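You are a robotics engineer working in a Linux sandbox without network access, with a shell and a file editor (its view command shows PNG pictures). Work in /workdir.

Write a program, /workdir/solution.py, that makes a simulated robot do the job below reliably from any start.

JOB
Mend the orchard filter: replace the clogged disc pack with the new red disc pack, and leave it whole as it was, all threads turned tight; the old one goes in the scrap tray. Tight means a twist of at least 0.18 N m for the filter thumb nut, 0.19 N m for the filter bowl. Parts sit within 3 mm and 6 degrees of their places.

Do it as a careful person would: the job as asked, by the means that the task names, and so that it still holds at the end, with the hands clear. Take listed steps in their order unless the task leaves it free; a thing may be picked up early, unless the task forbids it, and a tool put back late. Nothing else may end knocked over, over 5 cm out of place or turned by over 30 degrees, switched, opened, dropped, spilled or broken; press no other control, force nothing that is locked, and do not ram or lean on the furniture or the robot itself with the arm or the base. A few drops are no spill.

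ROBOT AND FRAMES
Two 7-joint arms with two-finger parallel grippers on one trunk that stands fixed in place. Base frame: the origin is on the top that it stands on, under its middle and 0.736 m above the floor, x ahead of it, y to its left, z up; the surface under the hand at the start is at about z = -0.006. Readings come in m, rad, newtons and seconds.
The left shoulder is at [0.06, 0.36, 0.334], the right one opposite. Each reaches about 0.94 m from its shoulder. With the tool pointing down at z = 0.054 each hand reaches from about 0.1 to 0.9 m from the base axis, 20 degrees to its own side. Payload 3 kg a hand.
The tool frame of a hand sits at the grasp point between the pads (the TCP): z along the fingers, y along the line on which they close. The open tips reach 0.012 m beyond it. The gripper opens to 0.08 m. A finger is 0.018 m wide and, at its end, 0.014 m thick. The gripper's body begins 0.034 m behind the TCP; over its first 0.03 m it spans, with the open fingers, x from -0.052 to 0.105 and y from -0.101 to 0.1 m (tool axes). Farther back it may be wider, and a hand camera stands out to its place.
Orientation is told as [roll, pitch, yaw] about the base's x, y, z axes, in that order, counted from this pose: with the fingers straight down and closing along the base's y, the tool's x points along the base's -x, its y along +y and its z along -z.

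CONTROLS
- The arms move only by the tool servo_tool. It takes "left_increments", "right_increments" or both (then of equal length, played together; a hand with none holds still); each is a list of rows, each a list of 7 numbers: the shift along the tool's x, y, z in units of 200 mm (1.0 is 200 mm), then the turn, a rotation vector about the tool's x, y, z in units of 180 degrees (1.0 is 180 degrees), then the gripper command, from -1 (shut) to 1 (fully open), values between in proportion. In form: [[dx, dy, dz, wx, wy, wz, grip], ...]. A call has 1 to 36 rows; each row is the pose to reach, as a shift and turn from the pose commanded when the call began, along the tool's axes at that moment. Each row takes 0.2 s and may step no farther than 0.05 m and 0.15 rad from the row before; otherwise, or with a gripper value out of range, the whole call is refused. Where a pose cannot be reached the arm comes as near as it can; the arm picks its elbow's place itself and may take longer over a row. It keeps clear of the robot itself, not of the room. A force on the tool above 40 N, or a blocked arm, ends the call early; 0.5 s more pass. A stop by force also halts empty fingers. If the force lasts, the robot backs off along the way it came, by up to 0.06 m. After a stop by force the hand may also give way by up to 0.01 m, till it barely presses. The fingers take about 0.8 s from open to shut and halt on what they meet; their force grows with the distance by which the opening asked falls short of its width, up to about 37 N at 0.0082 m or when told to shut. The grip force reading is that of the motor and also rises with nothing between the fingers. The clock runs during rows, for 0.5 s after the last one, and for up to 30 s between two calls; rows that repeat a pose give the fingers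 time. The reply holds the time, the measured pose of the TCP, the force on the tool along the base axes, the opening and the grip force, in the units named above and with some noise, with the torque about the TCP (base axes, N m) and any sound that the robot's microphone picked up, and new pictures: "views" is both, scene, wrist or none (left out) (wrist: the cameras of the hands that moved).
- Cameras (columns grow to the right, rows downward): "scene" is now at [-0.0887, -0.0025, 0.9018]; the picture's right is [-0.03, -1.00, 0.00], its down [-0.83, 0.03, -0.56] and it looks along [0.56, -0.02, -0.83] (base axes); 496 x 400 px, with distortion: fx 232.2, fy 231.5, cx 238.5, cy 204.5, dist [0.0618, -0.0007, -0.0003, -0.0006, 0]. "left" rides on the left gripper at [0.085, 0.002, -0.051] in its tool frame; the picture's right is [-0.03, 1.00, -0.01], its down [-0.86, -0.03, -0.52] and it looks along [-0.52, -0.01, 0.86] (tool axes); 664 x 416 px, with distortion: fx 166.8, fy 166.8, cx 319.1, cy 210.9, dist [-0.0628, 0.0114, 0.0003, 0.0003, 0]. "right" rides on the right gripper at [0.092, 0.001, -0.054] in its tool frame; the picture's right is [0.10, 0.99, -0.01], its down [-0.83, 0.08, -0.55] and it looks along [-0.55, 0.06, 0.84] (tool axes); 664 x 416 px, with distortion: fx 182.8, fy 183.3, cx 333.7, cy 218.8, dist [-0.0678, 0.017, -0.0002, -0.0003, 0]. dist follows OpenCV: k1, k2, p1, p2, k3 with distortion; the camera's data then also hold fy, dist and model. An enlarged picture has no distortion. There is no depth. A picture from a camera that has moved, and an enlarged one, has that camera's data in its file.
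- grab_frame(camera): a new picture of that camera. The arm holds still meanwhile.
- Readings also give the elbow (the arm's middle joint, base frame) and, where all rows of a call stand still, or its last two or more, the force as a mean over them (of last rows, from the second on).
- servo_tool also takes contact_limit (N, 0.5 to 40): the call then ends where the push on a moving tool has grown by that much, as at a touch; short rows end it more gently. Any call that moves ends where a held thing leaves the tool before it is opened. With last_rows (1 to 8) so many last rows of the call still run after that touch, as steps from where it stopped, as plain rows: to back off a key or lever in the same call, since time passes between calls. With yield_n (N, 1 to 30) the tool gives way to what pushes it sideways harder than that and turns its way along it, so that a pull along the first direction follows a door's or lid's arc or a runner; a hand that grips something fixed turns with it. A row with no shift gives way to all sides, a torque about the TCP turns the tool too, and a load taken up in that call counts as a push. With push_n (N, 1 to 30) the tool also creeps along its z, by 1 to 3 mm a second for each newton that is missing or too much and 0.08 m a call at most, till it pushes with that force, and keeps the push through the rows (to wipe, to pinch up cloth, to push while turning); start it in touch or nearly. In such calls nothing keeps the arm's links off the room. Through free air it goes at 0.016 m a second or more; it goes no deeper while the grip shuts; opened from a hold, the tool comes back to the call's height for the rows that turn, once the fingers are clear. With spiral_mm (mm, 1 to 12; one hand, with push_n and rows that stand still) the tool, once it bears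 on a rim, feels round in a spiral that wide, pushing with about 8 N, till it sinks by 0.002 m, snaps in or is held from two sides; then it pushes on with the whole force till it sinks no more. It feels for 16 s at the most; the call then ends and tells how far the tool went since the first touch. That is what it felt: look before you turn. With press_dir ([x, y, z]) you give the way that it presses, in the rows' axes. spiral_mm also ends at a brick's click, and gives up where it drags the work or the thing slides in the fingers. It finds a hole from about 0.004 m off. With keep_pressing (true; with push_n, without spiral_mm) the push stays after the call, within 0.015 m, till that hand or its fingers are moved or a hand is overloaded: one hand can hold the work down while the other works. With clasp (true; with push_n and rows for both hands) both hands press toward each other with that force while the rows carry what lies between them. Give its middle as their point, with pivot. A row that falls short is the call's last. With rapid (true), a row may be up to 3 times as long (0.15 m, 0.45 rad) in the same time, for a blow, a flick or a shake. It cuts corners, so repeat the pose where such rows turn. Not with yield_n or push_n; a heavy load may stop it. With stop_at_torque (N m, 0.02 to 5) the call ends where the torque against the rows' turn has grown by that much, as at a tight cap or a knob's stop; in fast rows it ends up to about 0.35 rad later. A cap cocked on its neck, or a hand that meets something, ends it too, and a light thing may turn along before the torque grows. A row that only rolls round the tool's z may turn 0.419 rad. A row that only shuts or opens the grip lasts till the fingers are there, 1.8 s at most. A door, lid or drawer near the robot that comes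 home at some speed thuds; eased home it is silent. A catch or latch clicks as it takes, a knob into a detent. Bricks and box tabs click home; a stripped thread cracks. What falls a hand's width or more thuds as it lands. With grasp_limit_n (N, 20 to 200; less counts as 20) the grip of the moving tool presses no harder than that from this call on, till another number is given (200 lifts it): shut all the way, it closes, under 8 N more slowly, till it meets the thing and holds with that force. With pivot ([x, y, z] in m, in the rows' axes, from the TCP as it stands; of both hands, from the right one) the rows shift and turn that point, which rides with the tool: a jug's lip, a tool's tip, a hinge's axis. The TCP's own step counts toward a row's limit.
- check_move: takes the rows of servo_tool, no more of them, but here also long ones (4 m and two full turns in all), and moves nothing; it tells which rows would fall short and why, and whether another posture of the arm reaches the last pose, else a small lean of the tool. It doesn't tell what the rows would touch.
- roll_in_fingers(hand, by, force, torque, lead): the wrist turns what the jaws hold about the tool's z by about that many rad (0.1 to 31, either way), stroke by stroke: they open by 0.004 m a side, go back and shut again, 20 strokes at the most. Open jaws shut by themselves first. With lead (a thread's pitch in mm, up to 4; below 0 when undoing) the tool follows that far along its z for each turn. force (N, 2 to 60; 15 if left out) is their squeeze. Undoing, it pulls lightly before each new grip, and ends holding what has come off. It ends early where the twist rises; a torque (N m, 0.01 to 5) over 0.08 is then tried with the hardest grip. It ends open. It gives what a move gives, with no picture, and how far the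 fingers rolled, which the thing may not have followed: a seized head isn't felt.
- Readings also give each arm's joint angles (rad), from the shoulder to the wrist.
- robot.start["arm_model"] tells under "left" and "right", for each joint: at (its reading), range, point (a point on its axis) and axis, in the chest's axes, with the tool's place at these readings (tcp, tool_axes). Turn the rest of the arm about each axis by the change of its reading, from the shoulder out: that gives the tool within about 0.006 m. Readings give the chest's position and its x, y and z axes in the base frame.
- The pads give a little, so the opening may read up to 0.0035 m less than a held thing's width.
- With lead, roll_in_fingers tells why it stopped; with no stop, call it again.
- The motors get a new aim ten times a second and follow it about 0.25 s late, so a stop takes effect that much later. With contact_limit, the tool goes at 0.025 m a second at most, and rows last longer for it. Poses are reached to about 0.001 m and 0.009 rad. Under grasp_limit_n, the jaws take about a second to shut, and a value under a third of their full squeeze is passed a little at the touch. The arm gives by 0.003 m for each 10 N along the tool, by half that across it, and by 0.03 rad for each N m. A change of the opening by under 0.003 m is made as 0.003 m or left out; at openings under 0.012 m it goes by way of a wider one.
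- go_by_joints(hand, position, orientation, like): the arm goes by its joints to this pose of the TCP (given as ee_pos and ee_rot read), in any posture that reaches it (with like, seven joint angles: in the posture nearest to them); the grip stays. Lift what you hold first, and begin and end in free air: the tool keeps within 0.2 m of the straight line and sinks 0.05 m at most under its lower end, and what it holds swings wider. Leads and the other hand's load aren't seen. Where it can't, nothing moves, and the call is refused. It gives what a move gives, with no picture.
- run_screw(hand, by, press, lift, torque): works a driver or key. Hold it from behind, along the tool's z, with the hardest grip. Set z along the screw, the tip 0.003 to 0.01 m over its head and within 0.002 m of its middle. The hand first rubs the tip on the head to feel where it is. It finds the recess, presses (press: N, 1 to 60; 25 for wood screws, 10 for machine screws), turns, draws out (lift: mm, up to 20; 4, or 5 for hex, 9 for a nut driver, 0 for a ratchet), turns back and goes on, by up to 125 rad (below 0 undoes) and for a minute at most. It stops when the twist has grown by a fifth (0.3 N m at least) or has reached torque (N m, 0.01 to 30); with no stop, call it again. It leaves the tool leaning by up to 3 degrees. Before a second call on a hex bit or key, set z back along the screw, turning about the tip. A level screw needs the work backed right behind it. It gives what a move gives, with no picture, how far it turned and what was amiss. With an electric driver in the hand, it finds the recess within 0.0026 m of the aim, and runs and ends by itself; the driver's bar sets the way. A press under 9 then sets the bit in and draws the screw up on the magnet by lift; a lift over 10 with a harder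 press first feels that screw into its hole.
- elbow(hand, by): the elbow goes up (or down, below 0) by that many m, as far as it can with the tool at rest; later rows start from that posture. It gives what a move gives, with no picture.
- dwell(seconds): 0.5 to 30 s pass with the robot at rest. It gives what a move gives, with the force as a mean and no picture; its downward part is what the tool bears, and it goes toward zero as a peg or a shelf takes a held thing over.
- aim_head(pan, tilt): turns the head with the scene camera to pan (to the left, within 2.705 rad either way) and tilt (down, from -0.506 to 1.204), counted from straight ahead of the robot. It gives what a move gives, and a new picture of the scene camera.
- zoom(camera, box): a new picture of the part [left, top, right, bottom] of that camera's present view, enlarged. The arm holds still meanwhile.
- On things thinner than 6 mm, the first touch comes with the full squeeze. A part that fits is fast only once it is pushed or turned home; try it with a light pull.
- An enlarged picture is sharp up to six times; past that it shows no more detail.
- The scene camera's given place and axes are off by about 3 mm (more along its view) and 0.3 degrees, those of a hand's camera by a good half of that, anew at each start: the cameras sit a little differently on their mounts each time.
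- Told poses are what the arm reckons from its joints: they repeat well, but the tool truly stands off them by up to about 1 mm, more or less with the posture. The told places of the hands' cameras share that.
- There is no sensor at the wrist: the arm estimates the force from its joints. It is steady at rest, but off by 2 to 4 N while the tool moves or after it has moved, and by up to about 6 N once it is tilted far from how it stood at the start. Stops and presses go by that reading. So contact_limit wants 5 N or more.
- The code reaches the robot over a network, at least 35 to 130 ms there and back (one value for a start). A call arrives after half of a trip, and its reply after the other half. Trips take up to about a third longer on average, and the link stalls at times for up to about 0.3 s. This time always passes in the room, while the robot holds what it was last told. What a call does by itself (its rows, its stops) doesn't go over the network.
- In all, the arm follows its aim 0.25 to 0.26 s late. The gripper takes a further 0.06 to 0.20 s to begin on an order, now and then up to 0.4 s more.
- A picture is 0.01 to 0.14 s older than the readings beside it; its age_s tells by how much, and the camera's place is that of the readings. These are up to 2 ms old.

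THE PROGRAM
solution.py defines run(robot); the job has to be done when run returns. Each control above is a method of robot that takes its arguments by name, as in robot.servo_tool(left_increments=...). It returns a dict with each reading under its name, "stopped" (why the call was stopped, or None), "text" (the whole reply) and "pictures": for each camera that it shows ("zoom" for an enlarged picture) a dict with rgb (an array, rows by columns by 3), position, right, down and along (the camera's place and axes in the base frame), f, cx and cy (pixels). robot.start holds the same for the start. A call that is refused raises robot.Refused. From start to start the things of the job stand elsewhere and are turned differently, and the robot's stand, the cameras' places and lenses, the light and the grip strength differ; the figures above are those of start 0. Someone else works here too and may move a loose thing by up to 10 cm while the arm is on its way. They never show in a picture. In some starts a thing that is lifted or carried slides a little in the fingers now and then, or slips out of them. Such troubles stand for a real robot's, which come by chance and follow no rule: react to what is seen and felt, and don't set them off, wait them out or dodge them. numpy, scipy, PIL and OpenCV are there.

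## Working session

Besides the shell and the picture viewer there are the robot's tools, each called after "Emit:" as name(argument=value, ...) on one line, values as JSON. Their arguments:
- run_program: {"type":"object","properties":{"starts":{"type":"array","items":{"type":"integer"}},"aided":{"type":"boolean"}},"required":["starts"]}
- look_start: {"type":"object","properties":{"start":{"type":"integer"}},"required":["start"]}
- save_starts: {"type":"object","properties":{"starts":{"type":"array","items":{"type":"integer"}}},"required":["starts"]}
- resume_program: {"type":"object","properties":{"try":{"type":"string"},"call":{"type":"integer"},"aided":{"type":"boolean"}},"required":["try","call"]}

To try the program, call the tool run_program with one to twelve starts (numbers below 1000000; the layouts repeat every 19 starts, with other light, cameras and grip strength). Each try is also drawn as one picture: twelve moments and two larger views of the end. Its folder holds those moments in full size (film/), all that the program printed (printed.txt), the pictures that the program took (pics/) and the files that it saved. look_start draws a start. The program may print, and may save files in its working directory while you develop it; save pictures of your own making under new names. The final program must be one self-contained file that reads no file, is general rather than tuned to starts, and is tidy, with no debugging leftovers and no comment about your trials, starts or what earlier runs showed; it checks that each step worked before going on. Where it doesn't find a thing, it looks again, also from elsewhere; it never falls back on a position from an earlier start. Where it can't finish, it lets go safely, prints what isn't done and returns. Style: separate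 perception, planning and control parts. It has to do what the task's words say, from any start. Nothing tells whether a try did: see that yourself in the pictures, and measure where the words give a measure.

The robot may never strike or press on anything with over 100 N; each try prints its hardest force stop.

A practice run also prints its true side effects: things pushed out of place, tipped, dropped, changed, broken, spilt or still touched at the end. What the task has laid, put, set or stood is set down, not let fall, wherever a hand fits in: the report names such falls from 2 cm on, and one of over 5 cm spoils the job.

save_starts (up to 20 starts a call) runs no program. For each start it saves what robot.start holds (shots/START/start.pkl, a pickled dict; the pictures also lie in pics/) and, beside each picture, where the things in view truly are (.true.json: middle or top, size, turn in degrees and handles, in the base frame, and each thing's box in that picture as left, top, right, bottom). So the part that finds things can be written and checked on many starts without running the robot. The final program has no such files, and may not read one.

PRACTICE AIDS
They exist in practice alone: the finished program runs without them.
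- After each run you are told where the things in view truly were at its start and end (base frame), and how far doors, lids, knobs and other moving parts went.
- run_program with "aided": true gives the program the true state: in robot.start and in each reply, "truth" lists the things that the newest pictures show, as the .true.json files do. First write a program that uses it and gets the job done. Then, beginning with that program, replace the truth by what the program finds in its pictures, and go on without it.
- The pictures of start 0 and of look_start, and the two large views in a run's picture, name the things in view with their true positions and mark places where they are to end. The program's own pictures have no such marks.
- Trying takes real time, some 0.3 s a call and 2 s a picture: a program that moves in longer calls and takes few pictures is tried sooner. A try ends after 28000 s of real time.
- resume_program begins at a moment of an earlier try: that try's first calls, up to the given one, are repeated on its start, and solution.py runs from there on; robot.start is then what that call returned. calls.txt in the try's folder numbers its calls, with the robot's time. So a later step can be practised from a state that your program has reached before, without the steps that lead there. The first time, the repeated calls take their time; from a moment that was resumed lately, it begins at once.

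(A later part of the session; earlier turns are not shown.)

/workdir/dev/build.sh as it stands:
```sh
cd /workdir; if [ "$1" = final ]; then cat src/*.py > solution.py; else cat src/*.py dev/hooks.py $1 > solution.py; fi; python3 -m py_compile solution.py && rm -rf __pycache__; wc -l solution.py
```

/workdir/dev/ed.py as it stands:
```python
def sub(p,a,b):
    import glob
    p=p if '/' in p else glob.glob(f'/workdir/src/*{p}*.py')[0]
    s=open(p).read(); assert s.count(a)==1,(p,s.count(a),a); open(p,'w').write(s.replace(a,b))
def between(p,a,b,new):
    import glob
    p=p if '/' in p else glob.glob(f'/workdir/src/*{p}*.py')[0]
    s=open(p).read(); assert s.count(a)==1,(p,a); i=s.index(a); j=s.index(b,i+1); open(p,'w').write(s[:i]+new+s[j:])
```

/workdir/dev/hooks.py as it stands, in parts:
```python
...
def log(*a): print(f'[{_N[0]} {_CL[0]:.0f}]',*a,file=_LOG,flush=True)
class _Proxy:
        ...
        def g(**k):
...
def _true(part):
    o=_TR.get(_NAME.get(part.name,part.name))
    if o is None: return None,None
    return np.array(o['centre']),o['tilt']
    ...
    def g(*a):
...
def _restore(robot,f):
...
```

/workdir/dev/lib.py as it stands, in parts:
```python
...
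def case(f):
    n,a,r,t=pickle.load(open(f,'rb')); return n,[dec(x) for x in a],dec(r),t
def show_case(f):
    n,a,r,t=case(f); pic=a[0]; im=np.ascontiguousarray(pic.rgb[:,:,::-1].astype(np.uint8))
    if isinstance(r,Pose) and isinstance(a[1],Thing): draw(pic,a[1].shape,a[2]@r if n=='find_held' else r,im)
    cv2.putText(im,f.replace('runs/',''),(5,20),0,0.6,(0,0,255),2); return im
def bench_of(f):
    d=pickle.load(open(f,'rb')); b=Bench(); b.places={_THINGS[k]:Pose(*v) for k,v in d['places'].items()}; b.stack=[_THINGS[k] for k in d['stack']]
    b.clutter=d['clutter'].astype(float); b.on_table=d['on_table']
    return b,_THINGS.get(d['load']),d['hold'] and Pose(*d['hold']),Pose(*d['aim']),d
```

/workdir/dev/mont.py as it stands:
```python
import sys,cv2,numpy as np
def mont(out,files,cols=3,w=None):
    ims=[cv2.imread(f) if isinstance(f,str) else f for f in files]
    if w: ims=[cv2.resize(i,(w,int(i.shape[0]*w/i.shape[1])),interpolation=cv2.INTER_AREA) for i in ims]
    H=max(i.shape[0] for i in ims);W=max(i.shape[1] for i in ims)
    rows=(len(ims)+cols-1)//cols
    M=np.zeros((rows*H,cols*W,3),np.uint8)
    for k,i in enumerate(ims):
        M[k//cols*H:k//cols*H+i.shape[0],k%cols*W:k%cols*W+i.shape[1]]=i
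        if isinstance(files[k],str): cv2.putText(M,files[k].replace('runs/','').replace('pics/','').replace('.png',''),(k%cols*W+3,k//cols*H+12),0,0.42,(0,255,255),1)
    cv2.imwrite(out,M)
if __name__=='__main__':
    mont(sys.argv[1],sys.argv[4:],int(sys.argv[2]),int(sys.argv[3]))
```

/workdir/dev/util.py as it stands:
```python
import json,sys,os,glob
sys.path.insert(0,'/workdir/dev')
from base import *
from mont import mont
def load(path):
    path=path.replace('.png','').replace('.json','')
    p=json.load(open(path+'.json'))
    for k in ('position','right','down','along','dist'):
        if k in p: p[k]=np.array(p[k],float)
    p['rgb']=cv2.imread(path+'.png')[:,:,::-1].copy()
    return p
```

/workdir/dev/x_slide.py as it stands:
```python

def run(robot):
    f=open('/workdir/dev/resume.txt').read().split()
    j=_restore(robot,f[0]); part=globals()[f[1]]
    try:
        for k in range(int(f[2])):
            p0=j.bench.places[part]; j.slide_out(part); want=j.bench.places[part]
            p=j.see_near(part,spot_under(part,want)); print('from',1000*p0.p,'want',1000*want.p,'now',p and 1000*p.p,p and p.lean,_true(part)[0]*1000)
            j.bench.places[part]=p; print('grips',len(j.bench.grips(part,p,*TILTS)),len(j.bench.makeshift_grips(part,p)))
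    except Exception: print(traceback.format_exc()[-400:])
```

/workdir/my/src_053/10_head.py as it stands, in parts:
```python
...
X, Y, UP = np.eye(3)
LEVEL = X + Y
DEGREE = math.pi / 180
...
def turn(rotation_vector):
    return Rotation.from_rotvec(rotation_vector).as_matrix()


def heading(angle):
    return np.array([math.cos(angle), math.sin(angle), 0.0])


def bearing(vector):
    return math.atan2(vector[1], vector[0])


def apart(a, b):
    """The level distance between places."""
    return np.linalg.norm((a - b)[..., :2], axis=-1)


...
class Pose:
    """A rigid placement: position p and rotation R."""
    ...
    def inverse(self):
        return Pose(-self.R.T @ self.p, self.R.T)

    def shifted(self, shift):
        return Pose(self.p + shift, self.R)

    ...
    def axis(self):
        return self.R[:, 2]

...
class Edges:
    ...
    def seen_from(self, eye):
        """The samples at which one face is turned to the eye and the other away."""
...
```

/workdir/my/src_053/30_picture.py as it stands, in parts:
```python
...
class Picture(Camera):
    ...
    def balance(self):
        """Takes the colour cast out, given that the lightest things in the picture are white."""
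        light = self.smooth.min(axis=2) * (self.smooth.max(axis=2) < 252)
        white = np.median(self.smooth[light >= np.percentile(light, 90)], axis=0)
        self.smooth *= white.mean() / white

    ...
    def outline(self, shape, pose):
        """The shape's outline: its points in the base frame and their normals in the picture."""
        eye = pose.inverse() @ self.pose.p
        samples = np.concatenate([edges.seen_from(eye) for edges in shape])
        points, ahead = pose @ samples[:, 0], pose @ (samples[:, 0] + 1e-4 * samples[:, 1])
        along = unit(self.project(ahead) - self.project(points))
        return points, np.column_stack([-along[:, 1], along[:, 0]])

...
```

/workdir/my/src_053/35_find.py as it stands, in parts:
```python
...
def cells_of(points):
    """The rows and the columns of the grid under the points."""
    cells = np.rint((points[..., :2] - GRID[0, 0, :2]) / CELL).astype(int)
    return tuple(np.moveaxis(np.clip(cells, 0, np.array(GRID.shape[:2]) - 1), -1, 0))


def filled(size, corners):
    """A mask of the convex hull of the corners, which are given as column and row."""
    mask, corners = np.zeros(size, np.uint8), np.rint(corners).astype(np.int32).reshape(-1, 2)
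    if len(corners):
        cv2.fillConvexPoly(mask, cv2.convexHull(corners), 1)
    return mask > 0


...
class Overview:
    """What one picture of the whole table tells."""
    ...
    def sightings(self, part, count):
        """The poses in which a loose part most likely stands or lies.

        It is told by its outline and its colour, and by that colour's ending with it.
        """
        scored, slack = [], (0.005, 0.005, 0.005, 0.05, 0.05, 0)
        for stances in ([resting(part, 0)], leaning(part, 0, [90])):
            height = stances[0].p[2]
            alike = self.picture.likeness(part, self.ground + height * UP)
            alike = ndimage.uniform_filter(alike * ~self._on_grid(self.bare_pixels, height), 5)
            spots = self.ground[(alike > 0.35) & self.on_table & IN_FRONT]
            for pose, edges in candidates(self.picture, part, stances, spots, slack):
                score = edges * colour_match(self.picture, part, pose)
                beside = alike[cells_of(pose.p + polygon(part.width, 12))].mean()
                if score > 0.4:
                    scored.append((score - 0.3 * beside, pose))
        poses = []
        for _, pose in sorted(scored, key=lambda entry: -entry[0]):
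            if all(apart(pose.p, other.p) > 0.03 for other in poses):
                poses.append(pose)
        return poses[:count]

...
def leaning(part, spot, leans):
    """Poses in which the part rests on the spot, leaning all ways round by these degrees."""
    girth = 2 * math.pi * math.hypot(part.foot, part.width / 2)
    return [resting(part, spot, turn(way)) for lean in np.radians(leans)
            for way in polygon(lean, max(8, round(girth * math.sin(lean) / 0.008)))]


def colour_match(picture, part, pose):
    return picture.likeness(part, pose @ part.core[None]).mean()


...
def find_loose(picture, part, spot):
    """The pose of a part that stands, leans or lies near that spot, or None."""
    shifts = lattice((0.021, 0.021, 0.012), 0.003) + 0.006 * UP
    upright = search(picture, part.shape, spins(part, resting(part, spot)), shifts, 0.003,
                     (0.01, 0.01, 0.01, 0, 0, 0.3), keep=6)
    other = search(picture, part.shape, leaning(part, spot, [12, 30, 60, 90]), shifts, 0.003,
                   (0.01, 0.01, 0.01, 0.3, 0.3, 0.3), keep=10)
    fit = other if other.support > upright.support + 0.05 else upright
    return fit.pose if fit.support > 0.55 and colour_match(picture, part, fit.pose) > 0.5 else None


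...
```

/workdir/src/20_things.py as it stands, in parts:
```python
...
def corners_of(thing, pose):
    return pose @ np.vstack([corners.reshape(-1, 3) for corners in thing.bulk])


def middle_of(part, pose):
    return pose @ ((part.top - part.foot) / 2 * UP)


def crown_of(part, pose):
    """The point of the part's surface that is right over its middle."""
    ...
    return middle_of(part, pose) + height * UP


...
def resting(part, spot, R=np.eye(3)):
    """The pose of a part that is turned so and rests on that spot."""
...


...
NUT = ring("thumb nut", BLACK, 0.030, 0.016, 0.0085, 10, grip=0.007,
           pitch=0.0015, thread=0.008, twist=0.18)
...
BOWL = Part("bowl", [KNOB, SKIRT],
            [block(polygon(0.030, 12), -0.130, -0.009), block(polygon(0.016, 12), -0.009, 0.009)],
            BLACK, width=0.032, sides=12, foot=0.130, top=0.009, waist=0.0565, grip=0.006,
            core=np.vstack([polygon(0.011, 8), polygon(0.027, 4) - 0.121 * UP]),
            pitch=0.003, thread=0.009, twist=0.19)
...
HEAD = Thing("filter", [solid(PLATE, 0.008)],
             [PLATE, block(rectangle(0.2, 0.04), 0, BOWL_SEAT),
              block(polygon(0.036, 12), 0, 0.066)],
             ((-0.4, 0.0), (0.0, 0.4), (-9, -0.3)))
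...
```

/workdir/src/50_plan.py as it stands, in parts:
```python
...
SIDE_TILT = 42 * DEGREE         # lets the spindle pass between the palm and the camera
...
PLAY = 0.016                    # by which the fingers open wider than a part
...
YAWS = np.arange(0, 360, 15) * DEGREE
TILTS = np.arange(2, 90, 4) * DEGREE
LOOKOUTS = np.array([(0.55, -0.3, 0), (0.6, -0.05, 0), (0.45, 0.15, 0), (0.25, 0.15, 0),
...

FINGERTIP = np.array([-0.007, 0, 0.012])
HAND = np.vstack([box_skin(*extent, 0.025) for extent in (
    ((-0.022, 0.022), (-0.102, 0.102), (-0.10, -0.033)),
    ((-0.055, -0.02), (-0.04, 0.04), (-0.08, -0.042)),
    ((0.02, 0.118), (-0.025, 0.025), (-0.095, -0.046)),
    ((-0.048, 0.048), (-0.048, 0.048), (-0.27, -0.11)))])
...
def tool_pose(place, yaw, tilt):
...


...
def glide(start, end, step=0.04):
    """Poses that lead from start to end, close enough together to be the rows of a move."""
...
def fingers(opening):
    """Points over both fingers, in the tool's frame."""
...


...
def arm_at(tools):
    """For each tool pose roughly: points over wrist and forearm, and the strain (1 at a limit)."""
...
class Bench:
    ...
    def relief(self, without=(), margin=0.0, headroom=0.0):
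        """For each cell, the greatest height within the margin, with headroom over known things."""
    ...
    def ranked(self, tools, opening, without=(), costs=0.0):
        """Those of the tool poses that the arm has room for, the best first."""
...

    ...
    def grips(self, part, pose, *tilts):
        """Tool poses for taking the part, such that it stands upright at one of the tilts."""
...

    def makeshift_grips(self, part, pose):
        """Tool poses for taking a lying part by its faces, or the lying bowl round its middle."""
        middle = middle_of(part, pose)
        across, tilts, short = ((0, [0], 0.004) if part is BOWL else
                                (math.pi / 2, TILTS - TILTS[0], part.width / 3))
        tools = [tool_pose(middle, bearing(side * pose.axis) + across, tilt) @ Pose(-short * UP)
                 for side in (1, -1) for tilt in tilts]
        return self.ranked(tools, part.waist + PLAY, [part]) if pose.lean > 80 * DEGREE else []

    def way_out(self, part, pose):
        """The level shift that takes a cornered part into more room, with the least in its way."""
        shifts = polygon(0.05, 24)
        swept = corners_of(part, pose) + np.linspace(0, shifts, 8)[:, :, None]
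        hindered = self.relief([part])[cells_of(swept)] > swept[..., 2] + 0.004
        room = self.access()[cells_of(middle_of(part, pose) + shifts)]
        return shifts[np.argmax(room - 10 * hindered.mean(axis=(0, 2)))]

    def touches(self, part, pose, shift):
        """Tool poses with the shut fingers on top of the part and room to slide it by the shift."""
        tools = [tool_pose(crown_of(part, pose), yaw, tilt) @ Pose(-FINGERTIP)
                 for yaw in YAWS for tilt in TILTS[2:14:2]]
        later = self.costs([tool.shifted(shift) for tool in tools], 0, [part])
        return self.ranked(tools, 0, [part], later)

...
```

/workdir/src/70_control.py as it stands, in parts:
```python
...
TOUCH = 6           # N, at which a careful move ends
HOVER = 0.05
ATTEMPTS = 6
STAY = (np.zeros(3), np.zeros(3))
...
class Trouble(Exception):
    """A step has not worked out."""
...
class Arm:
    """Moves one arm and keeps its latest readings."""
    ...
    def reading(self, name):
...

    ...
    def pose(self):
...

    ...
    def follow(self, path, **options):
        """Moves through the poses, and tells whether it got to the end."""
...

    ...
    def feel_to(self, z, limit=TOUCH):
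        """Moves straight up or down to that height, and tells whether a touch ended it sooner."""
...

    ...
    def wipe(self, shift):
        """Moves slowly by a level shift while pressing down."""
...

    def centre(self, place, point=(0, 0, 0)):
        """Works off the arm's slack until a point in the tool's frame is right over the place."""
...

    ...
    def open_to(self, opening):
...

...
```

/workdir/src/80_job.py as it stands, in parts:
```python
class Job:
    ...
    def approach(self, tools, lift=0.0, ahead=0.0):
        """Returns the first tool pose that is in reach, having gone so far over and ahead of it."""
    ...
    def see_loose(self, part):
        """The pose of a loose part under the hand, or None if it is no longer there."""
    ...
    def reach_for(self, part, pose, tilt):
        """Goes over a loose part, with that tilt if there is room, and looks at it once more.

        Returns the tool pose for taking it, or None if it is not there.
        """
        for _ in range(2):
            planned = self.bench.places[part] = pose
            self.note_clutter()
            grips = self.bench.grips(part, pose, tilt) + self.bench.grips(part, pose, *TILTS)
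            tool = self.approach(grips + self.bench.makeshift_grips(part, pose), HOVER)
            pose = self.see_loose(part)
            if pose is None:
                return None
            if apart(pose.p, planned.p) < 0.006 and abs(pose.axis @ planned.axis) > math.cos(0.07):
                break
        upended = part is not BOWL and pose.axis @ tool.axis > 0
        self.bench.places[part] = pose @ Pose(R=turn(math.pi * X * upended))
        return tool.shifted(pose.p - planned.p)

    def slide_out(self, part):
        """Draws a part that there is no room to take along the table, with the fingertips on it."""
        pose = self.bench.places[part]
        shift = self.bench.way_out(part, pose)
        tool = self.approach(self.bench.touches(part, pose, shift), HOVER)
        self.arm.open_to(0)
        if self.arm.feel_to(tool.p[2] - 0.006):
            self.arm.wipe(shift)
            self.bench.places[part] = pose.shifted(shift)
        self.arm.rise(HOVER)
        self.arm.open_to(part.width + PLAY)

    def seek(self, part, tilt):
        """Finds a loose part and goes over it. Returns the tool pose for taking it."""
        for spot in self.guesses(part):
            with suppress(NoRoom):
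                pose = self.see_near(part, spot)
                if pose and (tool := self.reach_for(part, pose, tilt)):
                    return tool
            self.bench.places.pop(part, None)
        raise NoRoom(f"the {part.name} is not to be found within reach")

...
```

Emit:
resume_program(try="053_start5032", call=417, aided=true)

```text
start 5032: the program ran to its end; ended at 609 s after 3 calls; force stops 0; side effects: none; picture: runs/054_start5032/film.png
truly, at the start (base frame, m): filter head middle [0.415, -0.022, 0.077], turned 124.0 degrees; red disc pack middle [0.614, -0.109, 0.016], turned 155.0 degrees; yellow disc pack middle [0.415, -0.022, 0.099], turned 124.0 degrees; blue disc pack middle [0.415, -0.022, 0.121], turned 124.0 degrees; filter collar middle [0.415, -0.022, 0.137], turned 124.0 degrees; filter thumb nut middle [0.415, -0.022, 0.151], turned -138.0 degrees; filter bowl middle [0.415, -0.022, 0.124], turned 124.0 degrees; clogged disc pack middle [0.415, -0.022, 0.077], turned 124.0 degrees; filter scrap top [0.195, 0.214, 0.002], turned 160.0 degrees; orchard filter leaflet middle [0.239, -0.211, 0.131], turned 139.0 degrees; filter spares board middle [0.603, -0.187, 0.007], turned 92.0 degrees
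truly, at the end (base frame, m): filter head middle [0.415, -0.022, 0.077], turned 124.0 degrees; red disc pack middle [0.415, -0.022, 0.077], turned 151.0 degrees; yellow disc pack middle [0.415, -0.022, 0.099], turned 132.0 degrees; blue disc pack middle [0.415, -0.022, 0.121], turned 169.0 degrees; filter collar middle [0.415, -0.021, 0.137], turned 134.0 degrees; filter thumb nut middle [0.427, 0.036, 0.02], turned 171.0 degrees; filter bowl middle [0.4, 0.18, 0.068], turned 78.0 degrees; clogged disc pack middle [0.19, 0.215, 0.013], turned 14.0 degrees; filter scrap top [0.195, 0.214, 0.002], turned 160.0 degrees; scrap tray middle [0.195, 0.214, 0.013], turned 160.0 degrees; orchard filter leaflet middle [0.239, -0.211, 0.131], turned 139.0 degrees; filter spares board middle [0.603, -0.187, 0.007], turned 92.0 degrees
]
                             ~~~~~~~~~~~^^^^^^
  File "solution.py", line 1624, in slide_out
    tool = self.approach(self.bench.touches(part, pose, shift), HOVER)
  File "solution.py", line 1862, in g
    try: r=f(s,*a,**k)
           ~^^^^^^^^^^
  File "solution.py", line 1353, in approach
    raise NoRoom("the arm has no room to get there")
<run_path>.NoRoom: the arm has no room to get there
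```

```bash
cd /workdir && cat > dev/t50.py <<'E'
exec(open('/workdir/dev/lib.py').read())
b=bench_of('runs/053_start5032/b417.pkl')[0]; part=NUT; pose=b.places[part]
print('in head frame',b.places[HEAD].inverse()@pose.p)
rel=b.relief([part],0.005)
i,j=cells_of(pose.p); print((1000*(b.relief([part])-b.table))[i-7:i+8,j-7:j+8].round().astype(int))
for yaw in YAWS[::2]:
    out=[]
    for tilt in (10,26,42,58):
        t=tool_pose(crown_of(part,pose),yaw,tilt*DEGREE)@Pose(-FINGERTIP)
        A,s=arm_at([t]); g=lambda P:1000*(P[:,2]-rel[cells_of(P)]).min()
        out.append('%4.0f/%4.0f/%4.0f/%.2f'%(g(t@fingers(0)),g(t@HAND),g(A[0]),s[0]))
    print('%3.0f'%(yaw/DEGREE),' | '.join(out))
E
python3 dev/t50.py
```

```text
in head frame [ 0.0413 -0.0427  0.0221]
[[ 66  56  56  56  56  56  56  56  56  56  56  12  12  12  12]
 [ 66  66  56  56  56  56  56  56  56  12  12  12  12  12  12]
 [ 66  66  66  56  56  56  56  56  12  12  12  12  12  12  12]
 [ 66  66  66  56  56  56  12  12  12  12  12  12  12  12  12]
 [144  66  66  66  56  12  12  12  12  12  12  12  12  12  12]
 [144  66  66  66  12  12  12  12  12  12  12  12  12  12  12]
 [144  66  66  66  12  12  12  12  12  12  12  12  12  12  12]
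 [ 66  66  66  12  12  12  12  12  12  12  12  12  12  12  12]
 [ 66  66  66  12  12  12  12  12  12  12  12  12  12  12  12]
 [ 66  66  12  12  12  12  12  12  12  12  12  12  12  12   0]
 [ 66  66  12  12  12  12  12  12  12  12  12  12  12   0   0]
 [ 66  12  12  12  12  12  12  12  12  12  12   0   0   0   0]
 [ 12  12  12  12  12  12  12  12  12  12   0   0   0   0   0]
 [ 12  12  12  12  12  12  12  12   0   0   0   0   0   0   0]
 [ 12  12  12  12  12  12  12   0   0   0   0   0   0   0   0]]
  0  -33/ -81/  50/0.58 |  -29/ -83/  55/0.53 |  -25/ -74/ 141/0.50 |  -22/   4/ 134/0.72
 30  -33/ -77/  65/0.41 |  -29/ -41/  60/0.39 |   17/ -68/ 113/0.64 |   16/ -49/ 152/0.94
 60  -33/ -60/  42/0.37 |  -29/ -41/  78/0.34 |   17/ -18/  64/0.66 |   16/ -62/  34/0.95
 90  -33/ -60/  44/0.41 |  -29/ -41/  82/0.25 |    6/ -29/  76/0.51 |   16/ -79/  16/0.76
120  -33/ -77/  42/0.50 |  -29/ -41/  73/0.30 |  -25/ -29/ 142/0.24 |  -22/ -83/  66/0.42
150  -66/ -81/  55/0.60 |  -29/ -73/  60/0.54 |  -12/ -61/  67/0.37 |  -17/ -74/  20/0.14
180  -17/ -85/  46/0.71 |  -19/ -93/ -33/0.82 |  -22/ -88/ -51/0.73 |  -27/ -97/ -74/0.50
210  -10/ -85/  47/0.79 |  -88/ -93/ -57/1.08 | -109/-107/ -38/1.10 | -115/-140/ -40/0.80
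240    0/ -82/  66/1.06 |   -3/ -99/ -58/1.21 |  -83/-118/ -18/1.14 | -106/-140/ -32/0.83
270    0/ -82/  69/1.19 |  -13/ -99/ -35/0.98 |  -83/-118/ -52/0.78 | -106/-138/ -87/0.58
300  -10/ -85/  33/0.97 |  -88/ -99/  46/0.81 |  -96/-107/  23/0.68 | -115/-124/ -25/0.60
330  -23/ -85/  41/0.77 |  -13/ -93/  72/0.67 |  -18/-103/  66/0.60 |  -25/ -97/  89/0.56
```

```bash
cd /workdir && python3 - <<'E'
exec(open('/workdir/dev/ed.py').read())
sub('plan','''        tools = [tool_pose(crown_of(part, pose), yaw, tilt) @ Pose(-FINGERTIP)
                 for yaw in YAWS for tilt in TILTS[2:14:2]]
''','''        crown = crown_of(part, pose)
        tools = [tool_pose(crown, yaw, tilt) @ Pose([math.copysign(0.007, tilt), 0, -0.012])
                 for yaw in YAWS for tilt in np.arange(-36, 61, 8) * DEGREE]
''')
sub('plan','''FINGERTIP = np.array([-0.007, 0, 0.012])
''','')
E
cat > dev/t51.py <<'E'
exec(open('/workdir/dev/lib.py').read())
import collections, multiprocessing as mp
files=sorted(glob.glob('/workdir/runs/04[34]_start*/b*.pkl'))
NEG=np.arange(-30,0,4)*DEGREE
def kind(b,part,pose):
    return ('regular' if (b.grips(part,pose,0.0,SIDE_TILT) or b.grips(part,pose,*TILTS)) else 'makeshift' if b.makeshift_grips(part,pose) else 'neg' if b.grips(part,pose,*NEG) else 'touch' if b.touches(part,pose,b.way_out(part,pose)) else 'none')
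def one(k):
    rng=np.random.default_rng(k); f=files[rng.integers(len(files))]
    b,part,hold,aim,d=bench_of(f)
    if not part or HEAD not in b.places: return
    rel=b.relief(); lying=rng.random()<(0.8 if part is BOWL else 0.3)
    for _ in range(200):
        s=rng.random(); spot=(s*aim.p+(1-s)*b.places[HEAD].p+rng.normal(0,0.06,3))*LEVEL
        pose=resting(part,spot,turn(math.pi/2*heading(rng.uniform(0,7))) if lying else np.eye(3))
        C=corners_of(part,pose); h=rel[filled(rel.shape,np.dstack(cells_of(C)[::-1]))].max()
        if h<b.table+0.013 and b.on_table[cells_of(spot)]: break
    else: return
    pose=b.places[part]=pose.shifted(h*UP)
    return ('pack' if 'pack' in part.name else part.name,'lying' if lying else 'upright'),kind(b,part,pose),f,pose.p,pose.axis
b=bench_of('runs/053_start5032/b417.pkl')[0]; print(kind(b,NUT,b.places[NUT]))
with mp.Pool() as p: R=[r for r in p.map(one,range(1500)) if r]
C=collections.defaultdict(collections.Counter)
for r in R: C[r[0]][r[1]]+=1
for k in sorted(C): print(k,sorted(C[k].items()))
pickle.dump(R,open('/tmp/mc.pkl','wb'))
E
time OMP_NUM_THREADS=1 python3 dev/t51.py; sh dev/build.sh dev/x_slide.py
```

```text
touch
('bowl', 'lying') [('makeshift', 49), ('neg', 3), ('none', 3), ('regular', 41), ('touch', 34)]
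('bowl', 'upright') [('regular', 36)]
('collar', 'lying') [('makeshift', 18), ('none', 6), ('regular', 17), ('touch', 9)]
('collar', 'upright') [('neg', 1), ('none', 12), ('regular', 85), ('touch', 6)]
('pack', 'lying') [('makeshift', 40), ('none', 8), ('regular', 46), ('touch', 29)]
('pack', 'upright') [('neg', 19), ('none', 28), ('regular', 266), ('touch', 17)]
('thumb nut', 'lying') [('makeshift', 13), ('none', 4), ('regular', 22), ('touch', 11)]
('thumb nut', 'upright') [('neg', 1), ('none', 22), ('regular', 101), ('touch', 8)]
1892 solution.py
real	0m49.837s
user	1m29.156s
sys	0m4.971s
```

Emit:
resume_program(try="053_start5032", call=417, aided=true)

```text
start 5032: the program ran to its end; ended at 630 s after 15 calls; force stops 0; side effects: none; picture: runs/055_start5032/film.png
truly, at the start (base frame, m): filter head middle [0.415, -0.022, 0.077], turned 124.0 degrees; red disc pack middle [0.614, -0.109, 0.016], turned 155.0 degrees; yellow disc pack middle [0.415, -0.022, 0.099], turned 124.0 degrees; blue disc pack middle [0.415, -0.022, 0.121], turned 124.0 degrees; filter collar middle [0.415, -0.022, 0.137], turned 124.0 degrees; filter thumb nut middle [0.415, -0.022, 0.151], turned -138.0 degrees; filter bowl middle [0.415, -0.022, 0.124], turned 124.0 degrees; clogged disc pack middle [0.415, -0.022, 0.077], turned 124.0 degrees; filter scrap top [0.195, 0.214, 0.002], turned 160.0 degrees; orchard filter leaflet middle [0.239, -0.211, 0.131], turned 139.0 degrees; filter spares board middle [0.603, -0.187, 0.007], turned 92.0 degrees
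truly, at the end (base frame, m): filter head middle [0.415, -0.022, 0.077], turned 124.0 degrees; red disc pack middle [0.415, -0.022, 0.077], turned 151.0 degrees; yellow disc pack middle [0.415, -0.022, 0.099], turned 132.0 degrees; blue disc pack middle [0.415, -0.022, 0.121], turned 169.0 degrees; filter collar middle [0.415, -0.021, 0.137], turned 134.0 degrees; filter thumb nut middle [0.443, 0.04, 0.02], turned 170.0 degrees; filter bowl middle [0.4, 0.18, 0.068], turned 78.0 degrees; clogged disc pack middle [0.19, 0.215, 0.013], turned 14.0 degrees; filter scrap top [0.195, 0.214, 0.002], turned 160.0 degrees; filter spares board middle [0.603, -0.187, 0.007], turned 92.0 degrees; orchard filter leaflet middle [0.239, -0.211, 0.131], turned 139.0 degrees; scrap tray middle [0.195, 0.214, 0.013], turned 160.0 degrees
from [427.   35.8  20.4] want [475.3  48.7  20.4] now None None [443.  40.  20.]
                         ~~~~~~~~~~~~~^^^^^^^^^^^^^^^
  File "solution.py", line 966, in grips
    tools = [tool for tilt in tilts for tool in self._grips(part, pose, tilt)]
                                                ~~~~~~~~~~~^^^^^^^^^^^^^^^^^^
  File "solution.py", line 953, in _grips
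    if pose.lean < 5 * DEGREE:
       ^^^^^^^^^
AttributeError: 'NoneType' object has no attribute 'lean'
```

```bash
cd /workdir && grep -v PRED runs/055_start5032/dev.log | cut -c1-260; tail -15 runs/055_start5032/calls.txt | tr '\n' ';'; python3 - <<'E'
exec(open('/workdir/dev/lib.py').read())
mont('my/a.png',[show_case(f) for f in glob.glob('runs/055_start5032/f*loose.pkl')],1,520)
E
```

```text
[6 616]    at [434.  38.  41.] yaw 15 tilt 60 gaps [  16.  -43.  -82. -100.] q [0.6 1.  0.1 1.3 0.3 1.9 0.4]
[8 620]     servo_tool stopped in row 13 (right hand): TOUCH z 42.3 F [ 3.8 -3.3  2.6] Tz -0.43 w 0.0
[13 629]    at [524.  36. 120.] yaw -15 tilt 30 gaps [128. 128. 106.  95.] q [0.5 0.7 0.  1.5 0.4 1.3 0.6]
[15 630]    find_loose thumb nut [0.49, 0.43] NONE 0.9s
418 608.7 s dwell;419 608.8 s grab_frame;420 609.0 s grab_frame;421 609.7 s check_move;422 614.7 s servo_tool;423 615.5 s servo_tool;424 616.7 s servo_tool;425 620.1 s servo_tool;426 624.1 s servo_tool;427 625.3 s servo_tool;428 626.5 s servo_tool;429 626.7 s check_move;430 628.9 s servo_tool;431 629.8 s servo_tool;432 629.9 s zoom;
```

View /workdir/my/a.png

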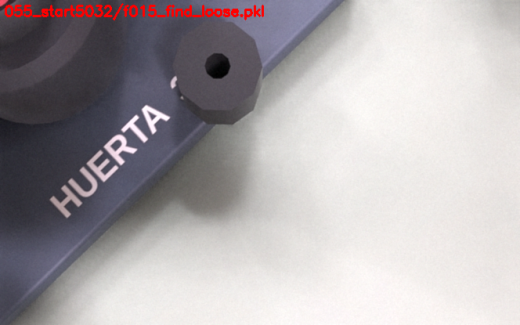

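```bash
cd /workdir && python3 - <<'E'
exec(open('/workdir/dev/ed.py').read())
between('control','    def wipe(self, shift):','    def centre(','''    def wipe(self, shift):
        """Moves slowly by a level shift, or as far as that goes easily."""
        self.follow(glide(self.aim, self.aim.shifted(shift), 0.005), contact_limit=2 * TOUCH)

''')
E
cat > dev/x_slide.py <<'E'

_wi=Arm.wipe
def _wi2(s,shift):
    for k in range(5):
        _wi(s,shift/5); s.robot.grab_frame(camera='right'); c,t=_true(_PART[0]); log('wipe',1000*s.pose.p,'F',np.array(s.reading('wrist_force')),'T',s.reading('torque'),c is not None and 1000*c,t)
Arm.wipe=_wi2
_PART=[]
def run(robot):
    f=open('/workdir/dev/resume.txt').read().split()
    j=_restore(robot,f[0]); part=globals()[f[1]]; _PART.append(part)
    try: j.slide_out(part)
    except Exception: print(traceback.format_exc()[-200:])
E
sh dev/build.sh dev/x_slide.py
```

```text
1892 solution.py
```

Emit:
resume_program(try="053_start5032", call=417, aided=true)

```text
start 5032: the program ran to its end; ended at 629 s after 20 calls; force stops 0; side effects: none; picture: runs/056_start5032/film.png
truly, at the start (base frame, m): filter head middle [0.415, -0.022, 0.077], turned 124.0 degrees; red disc pack middle [0.614, -0.109, 0.016], turned 155.0 degrees; yellow disc pack middle [0.415, -0.022, 0.099], turned 124.0 degrees; blue disc pack middle [0.415, -0.022, 0.121], turned 124.0 degrees; filter collar middle [0.415, -0.022, 0.137], turned 124.0 degrees; filter thumb nut middle [0.415, -0.022, 0.151], turned -138.0 degrees; filter bowl middle [0.415, -0.022, 0.124], turned 124.0 degrees; clogged disc pack middle [0.415, -0.022, 0.077], turned 124.0 degrees; filter scrap top [0.195, 0.214, 0.002], turned 160.0 degrees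; orchard filter leaflet middle [0.239, -0.211, 0.131], turned 139.0 degrees; filter spares board middle [0.603, -0.187, 0.007], turned 92.0 degrees
truly, at the end (base frame, m): filter head middle [0.415, -0.022, 0.077], turned 124.0 degrees; red disc pack middle [0.415, -0.022, 0.077], turned 151.0 degrees; yellow disc pack middle [0.415, -0.022, 0.099], turned 132.0 degrees; blue disc pack middle [0.415, -0.022, 0.121], turned 169.0 degrees; filter collar middle [0.415, -0.021, 0.137], turned 134.0 degrees; filter thumb nut middle [0.427, 0.036, 0.02], turned 171.0 degrees; filter bowl middle [0.4, 0.18, 0.068], turned 78.0 degrees; clogged disc pack middle [0.19, 0.215, 0.013], turned 14.0 degrees; filter scrap top [0.195, 0.214, 0.002], turned 160.0 degrees; filter spares board middle [0.603, -0.187, 0.007], turned 92.0 degrees; scrap tray middle [0.195, 0.214, 0.013], turned 160.0 degrees; orchard filter leaflet middle [0.239, -0.211, 0.131], turned 139.0 degrees
```

```bash
cd /workdir && d=$(ls -d runs/*_start5032 | tail -1); grep -v PRED $d/dev.log | cut -c1-200; python3 dev/mont.py my/a.png 2 600 $(ls $d/pics/*right.png | tail -5 | sed -n '1p;5p')
```

```text
[6 616]    at [434.  38.  41.] yaw 15 tilt 60 gaps [  16.  -43.  -82. -100.] q [0.6 1.  0.1 1.3 0.3 1.9 0.4]
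[8 620]     servo_tool stopped in row 14 (right hand): TOUCH z 42.3 F [ 3.5 -3.1  2.6] Tz -0.35 w 0.0
[10 621] wipe [443.5  40.   42.2] F [ 2.1 -2.5  1.7] T [0.05, 0.0, -0.33] [427.  36.  20.] 0
[12 622] wipe [453.6  43.   42.2] F [ 2.4 -3.4  1.3] T [0.05, -0.12, -0.37] [427.  36.  20.] 0
[14 624] wipe [462.1  44.8  41.4] F [ 3.2 -2.8  2.8] T [0.03, -0.26, -0.26] [427.  36.  20.] 0
[16 625] wipe [472.1  47.7  42.3] F [ 3.1 -3.1  0.6] T [-0.03, 0.0, -0.38] [427.  36.  20.] 0
[18 626] wipe [481.7  50.7  42.5] F [ 3.9 -2.9  0.3] T [0.01, 0.08, -0.34] [427.  36.  20.] 0
```

View /workdir/my/a.png

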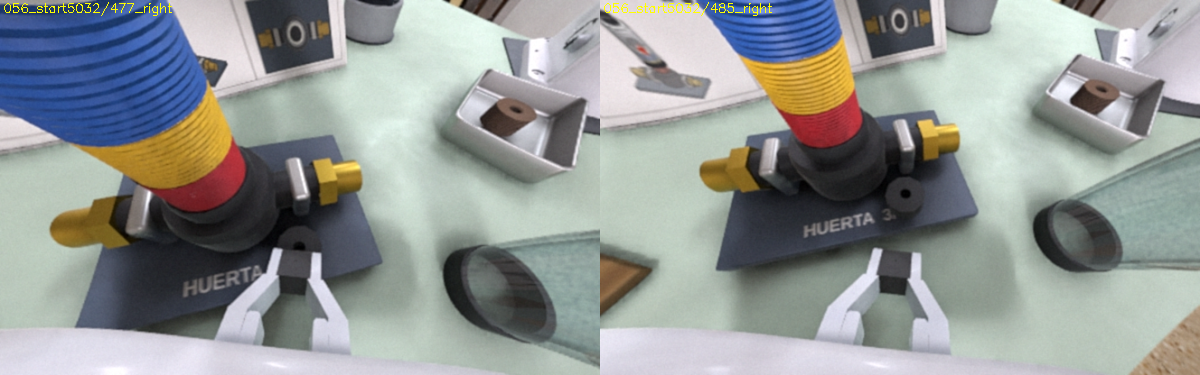

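```bash
cd /workdir && python3 - <<'E'
exec(open('/workdir/dev/ed.py').read())
between('control','    def wipe(self, shift):','    def centre(','''    def wipe(self, shift):
        """From a touch, presses down a little and moves by a level shift as far as goes easily."""
        start = self.aim.shifted(-0.0015 * UP)
        self.follow([start, *glide(start, start.shifted(shift), 0.005)], contact_limit=4 * TOUCH)

''')
sub('/workdir/dev/x_slide.py',"_wi(s,shift/5);","(s.follow(glide(s.aim,s.aim.shifted(shift/5),0.005),contact_limit=24) if k else _wi(s,shift/5));")
E
sh dev/build.sh dev/x_slide.py
```

```text
1893 solution.py
```

Emit:
resume_program(try="053_start5032", call=417, aided=true)

```text
start 5032: the program ran to its end; ended at 629 s after 20 calls; force stops 0; side effects: none; picture: runs/057_start5032/film.png
truly, at the start (base frame, m): filter head middle [0.415, -0.022, 0.077], turned 124.0 degrees; red disc pack middle [0.614, -0.109, 0.016], turned 155.0 degrees; yellow disc pack middle [0.415, -0.022, 0.099], turned 124.0 degrees; blue disc pack middle [0.415, -0.022, 0.121], turned 124.0 degrees; filter collar middle [0.415, -0.022, 0.137], turned 124.0 degrees; filter thumb nut middle [0.415, -0.022, 0.151], turned -138.0 degrees; filter bowl middle [0.415, -0.022, 0.124], turned 124.0 degrees; clogged disc pack middle [0.415, -0.022, 0.077], turned 124.0 degrees; filter scrap top [0.195, 0.214, 0.002], turned 160.0 degrees; orchard filter leaflet middle [0.239, -0.211, 0.131], turned 139.0 degrees; filter spares board middle [0.603, -0.187, 0.007], turned 92.0 degrees
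truly, at the end (base frame, m): filter head middle [0.415, -0.022, 0.077], turned 124.0 degrees; red disc pack middle [0.415, -0.022, 0.077], turned 151.0 degrees; yellow disc pack middle [0.415, -0.022, 0.099], turned 132.0 degrees; blue disc pack middle [0.415, -0.022, 0.121], turned 169.0 degrees; filter collar middle [0.415, -0.021, 0.137], turned 134.0 degrees; filter thumb nut middle [0.443, 0.041, 0.02], turned 169.0 degrees; filter bowl middle [0.4, 0.18, 0.068], turned 78.0 degrees; clogged disc pack middle [0.19, 0.215, 0.013], turned 14.0 degrees; filter scrap top [0.195, 0.214, 0.002], turned 160.0 degrees; filter spares board middle [0.603, -0.187, 0.007], turned 92.0 degrees; scrap tray middle [0.195, 0.214, 0.013], turned 160.0 degrees; orchard filter leaflet middle [0.239, -0.211, 0.131], turned 139.0 degrees
```

```bash
cd /workdir && d=$(ls -d runs/*_start5032 | tail -1); grep -v PRED $d/dev.log | cut -c1-200
```

```text
[6 616]    at [434.  38.  41.] yaw 15 tilt 60 gaps [  16.  -43.  -82. -100.] q [0.6 1.  0.1 1.3 0.3 1.8 0.4]
[8 620]     servo_tool stopped in row 14 (right hand): TOUCH z 42.2 F [ 3.5 -3.4  2.8] Tz -0.36 w 0.0
[10 622] wipe [442.3  40.5  42.2] F [ 0.4 -2.2  8. ] T [0.07, -0.01, -0.35] [433.  39.  20.] 0
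[12 623] wipe [453.4  42.8  42. ] F [ 1.7 -3.   6.9] T [-0.04, -0.09, -0.36] [441.  40.  20.] 0
[14 624] wipe [463.   45.5  41.3] F [ 3.6 -2.4  4.9] T [0.05, -0.25, -0.26] [443.  41.  23.] 16
[16 625] wipe [472.3  48.3  40.8] F [ 2.2 -2.3  2.1] T [-0.01, -0.22, -0.29] [443.  41.  20.] 0
[18 626] wipe [481.8  50.9  40.9] F [ 4.3 -3.3  0.6] T [0.02, 0.1, -0.29] [443.  41.  20.] 0
```

```bash
cd /workdir && python3 - <<'E'
exec(open('/workdir/dev/ed.py').read())
between('job','    def slide_out(self, part):','    def seek(','''    def slide_out(self, part):
        """Draws a cornered part out under the fingertips, if a second look shows it there."""
        pose = self.bench.places[part]
        shift = self.bench.way_out(part, pose)
        tool = self.approach(self.bench.touches(part, pose, shift), 1.5 * HOVER)
        seen = self.see_loose(part)
        if seen and apart(seen.p, pose.p) < 0.006:
            self.arm.open_to(0)
            if self.arm.feel_to(tool.p[2] - 0.006):
                self.arm.wipe(shift)
                self.bench.places[part] = pose.shifted(shift)
            raise Trouble(f"the {part.name} had to be slid into the open")

''')
sub('job','''            tool = self.approach(grips + self.bench.makeshift_grips(part, pose), HOVER)
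''','''            try:
                tool = self.approach(grips + self.bench.makeshift_grips(part, pose), HOVER)
            except NoRoom:
                self.slide_out(part)
                return None
''')
between('plan','    def makeshift_grips(','    def way_out(','''    def makeshift_grips(self, part, pose):
        """Tool poses for taking a lying part by its faces, or the fallen bowl round its middle."""
        if pose.lean < (45 if part is BOWL else 80) * DEGREE:
            return []
        axes = (pose.axis, -pose.axis)
        if part is BOWL:
            short, ways = 0.004, [(bearing(axis), -math.asin(axis[2])) for axis in axes]
        else:
            short = part.width / 3
            ways = [(bearing(axis) + math.pi / 2, tilt) for axis in axes for tilt in TILTS]
        tools = [tool_pose(middle_of(part, pose), *way) @ Pose(-short * UP) for way in ways]
        return self.ranked(tools, part.waist + PLAY, [part])

''')
sub('plan','TILTS = np.arange(2, 90, 4) * DEGREE','TILTS = np.arange(2, 90, 4) * DEGREE')
sub('control','ATTEMPTS = 6','ATTEMPTS = 9')
sub('find','''        scored, slack = [], (0.005, 0.005, 0.005, 0.05, 0.05, 0)
        for stances in ([resting(part, 0)], leaning(part, 0, [90])):
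''','''        scored, slack = [], (0.005, 0.005, 0.005, 0.1, 0.1, 0)
        leans = (90, 72, 54) if part is BOWL else (90,)
        for stances in ([resting(part, 0)], *(leaning(part, 0, [lean]) for lean in leans)):
''')
sub('find','''    other = search(picture, part.shape, leaning(part, spot, [12, 30, 60, 90]), shifts, 0.003,
                   (0.01, 0.01, 0.01, 0.3, 0.3, 0.3), keep=10)''','''    other = search(picture, part.shape, leaning(part, spot, [12, 30, 45, 60, 75, 90]), shifts,
                   0.003, (0.01, 0.01, 0.01, 0.3, 0.3, 0.3), keep=10)''')
E
cat > dev/t52.py <<'E'
exec(open('/workdir/dev/lib.py').read())
_s=search
def search(*a,**k):
    f=_s(*a,**k); SUP.append(round(f.support,2)); return f
SUP=[]
for f in sorted(glob.glob('runs/053_start5005/f*.pkl'))[6:20]:
    n,a,r,t=case(f); c=np.array(t.get('filter bowl',{'centre':[9,9,9]})['centre']); t0=time.time()
    if n=='overview':
        if a[0].size[0]==496: a[0].balance()
        print(f[-17:],[(round(1000*np.linalg.norm(middle_of(BOWL,p)-c)),round(p.lean/DEGREE)) for p in Overview(*a).sightings(BOWL,3)],'%.0fs'%(time.time()-t0))
    elif n=='find_loose':
        ax=np.array([0,0,0.]); best=None
        for spot in (a[2],np.array([0.51,-0.108,-0.009])):
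            SUP.clear(); p=find_loose(a[0],BOWL,spot); print(f[-19:],spot,SUP,p and (round(1000*np.linalg.norm(middle_of(BOWL,p)-c)),round(p.lean/DEGREE),p.p))
E
python3 dev/t52.py
```

```text
f052_find_loose.pkl [ 0.6396 -0.0589 -0.0068] [0.14, 0.57] (133, 89, array([ 0.625 , -0.0642,  0.0176]))
f052_find_loose.pkl [ 0.51  -0.108 -0.009] [0.49, 0.81] (3, 65, array([ 0.5054, -0.0906,  0.0743]))
f056_find_loose.pkl [ 0.625  -0.0642 -0.0137] [0.21, 0.45] NoneTraceback (most recent call last):
  File "/workdir/dev/t52.py", line 14, in <module>
    SUP.clear(); p=find_loose(a[0],BOWL,spot); print(f[-19:],spot,SUP,p and (round(1000*np.linalg.norm(middle_of(BOWL,p)-c)),round(p.lean/DEGREE),p.p))
                   ~~~~~~~~~~^^^^^^^^^^^^^^^^
  File "/workdir/src/35_find.py", line 169, in find_loose
    upright = search(picture, part.shape, spins(part, resting(part, spot)), shifts, 0.003,
                     (0.01, 0.01, 0.01, 0, 0, 0.3), keep=6)
  File "/workdir/dev/t52.py", line 4, in search
    f=_s(*a,**k); SUP.append(round(f.support,2)); return f
  File "/workdir/src/30_picture.py", line 167, in search
    fits = [refine(picture, shape, pose, slack, 1.5 * step) for _, pose in ranked[:keep]]
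            ~~~~~~^^^^^^^^^^^^^^^^^^^^^^^^^^^^^^^^^^^^^^^^^
  File "/workdir/src/30_picture.py", line 145, in refine
    gap, weight = picture.nearest_edges(pixels, normals, span)
                  ~~~~~~~~~~~~~~~~~~~~~^^^^^^^^^^^^^^^^^^^^^^^
  File "/workdir/src/30_picture.py", line 115, in nearest_edges
    profile = np.mean([sample(self.smooth, line + k * aside) for k in (-2, 0, 2)], axis=0)
                       ~~~~~~^^^^^^^^^^^^^^^^^^^^^^^^^^^^^^^
  File "/workdir/src/30_picture.py", line 42, in sample
    return cv2.remap(image, pixels.astype(np.float32), None, cv2.INTER_LINEAR,
           ~~~~~~~~~^^^^^^^^^^^^^^^^^^^^^^^^^^^^^^^^^^^^^^^^^^^^^^^^^^^^^^^^^^
                     borderMode=cv2.BORDER_REPLICATE)
                     ^^^^^^^^^^^^^^^^^^^^^^^^^^^^^^^^
cv2.error: OpenCV(4.12.0) /io/opencv/modules/imgproc/src/imgwarp.cpp:1703: error: (-215:Assertion failed) !_map1.empty() in function 'remap'
```

```bash
cd /workdir && python3 - <<'E'
exec(open('/workdir/dev/ed.py').read())
sub('picture','''        samples = np.concatenate([edges.seen_from(eye) for edges in shape])
''','''        samples = np.concatenate([edges.seen_from(eye) for edges in shape])
        if not len(samples):    # the pose puts the shape round the camera
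            samples = shape[0].samples
''')
E
sed -i 's/for spot in (a\[2\],np.array(\[0.51,-0.108,-0.009\])):/for spot in ():/' dev/t52.py; python3 dev/t52.py; python3 - <<'E'
import glob,re,numpy as np,collections
R=collections.defaultdict(list)
for f in glob.glob('/workdir/runs/0[345]*/dev.log'):
    if int(f.split('/')[3][:3])<35: continue
    for l in open(f):
        m=re.search(r'find_loose (.*?) \[(.*?), (.*?)\] off .*ERR \[(.*?)\]',l)
        if m:
            e=np.linalg.norm([float(x) for x in m[4].split()]); R[('bowl' if m[1]=='bowl' else 'ring',bool(e<8))].append(max(float(m[2]),float(m[3])))
for k,v in sorted(R.items()): print(k,len(v),sorted(v)[:14] if k[1] else sorted(v)[::max(1,len(v)//14)])
E
```

```text
f061_overview.pkl [(2, 66)] 7s
f065_overview.pkl [(14, 57), (57, 53), (138, 90)] 41s
f082_overview.pkl [(8, 58)] 9s
f086_overview.pkl [] 8s
f090_overview.pkl [] 7s
f094_overview.pkl [(9, 54)] 6s
f098_overview.pkl [] 7s
f102_overview.pkl [] 8s
('bowl', False) 42 [0.57, 0.65, 0.67, 0.68, 0.7, 0.71, 0.71, 0.71, 0.72, 0.72, 0.73, 0.73, 0.75, 0.75]
('bowl', True) 142 [0.68, 0.73, 0.74, 0.75, 0.75, 0.75, 0.75, 0.75, 0.76, 0.76, 0.76, 0.76, 0.76, 0.77]
('ring', False) 78 [0.56, 0.56, 0.57, 0.57, 0.59, 0.59, 0.61, 0.63, 0.64, 0.65, 0.66, 0.68, 0.7, 0.83, 0.95, 0.95]
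('ring', True) 781 [0.64, 0.64, 0.67, 0.7, 0.71, 0.75, 0.75, 0.76, 0.76, 0.76, 0.79, 0.79, 0.8, 0.8]
```

```bash
cd /workdir && python3 - <<'E'
exec(open('/workdir/dev/ed.py').read())
sub('find','fit.support > 0.55 and colour_match(picture, part, fit.pose) > 0.5','fit.support > 0.6 and colour_match(picture, part, fit.pose) > 0.5')
exec(open('/workdir/dev/lib.py').read())
import re
ims=[];seen=set()
for f in sorted(glob.glob('runs/0[345]*/dev.log')):
    if int(f[5:8])<35: continue
    for l in open(f):
        m=re.search(r'\[(\d+) .*find_loose (.*?) \[(.*?), (.*?)\] off .*ERR \[(.*?)\]',l)
        if m:
            e=np.array([float(x) for x in m[5].split()]); s=max(float(m[3]),float(m[4])); key=(f,m[2],tuple((e/40).round()))
            if np.linalg.norm(e)>8 and s>0.6 and key not in seen and m[2]!='bowl':
                seen.add(key); im=show_case(f.replace('dev.log','f%03d_find_loose.pkl'%int(m[1]))); cv2.putText(im,'%s %.2f %.0f'%(m[2],s,np.linalg.norm(e)),(5,70),0,1.3,(0,255,255),3); ims.append(im)
print(len(ims)); mont('my/a.png',ims[:20],5,300)
E
```

```text
20
```

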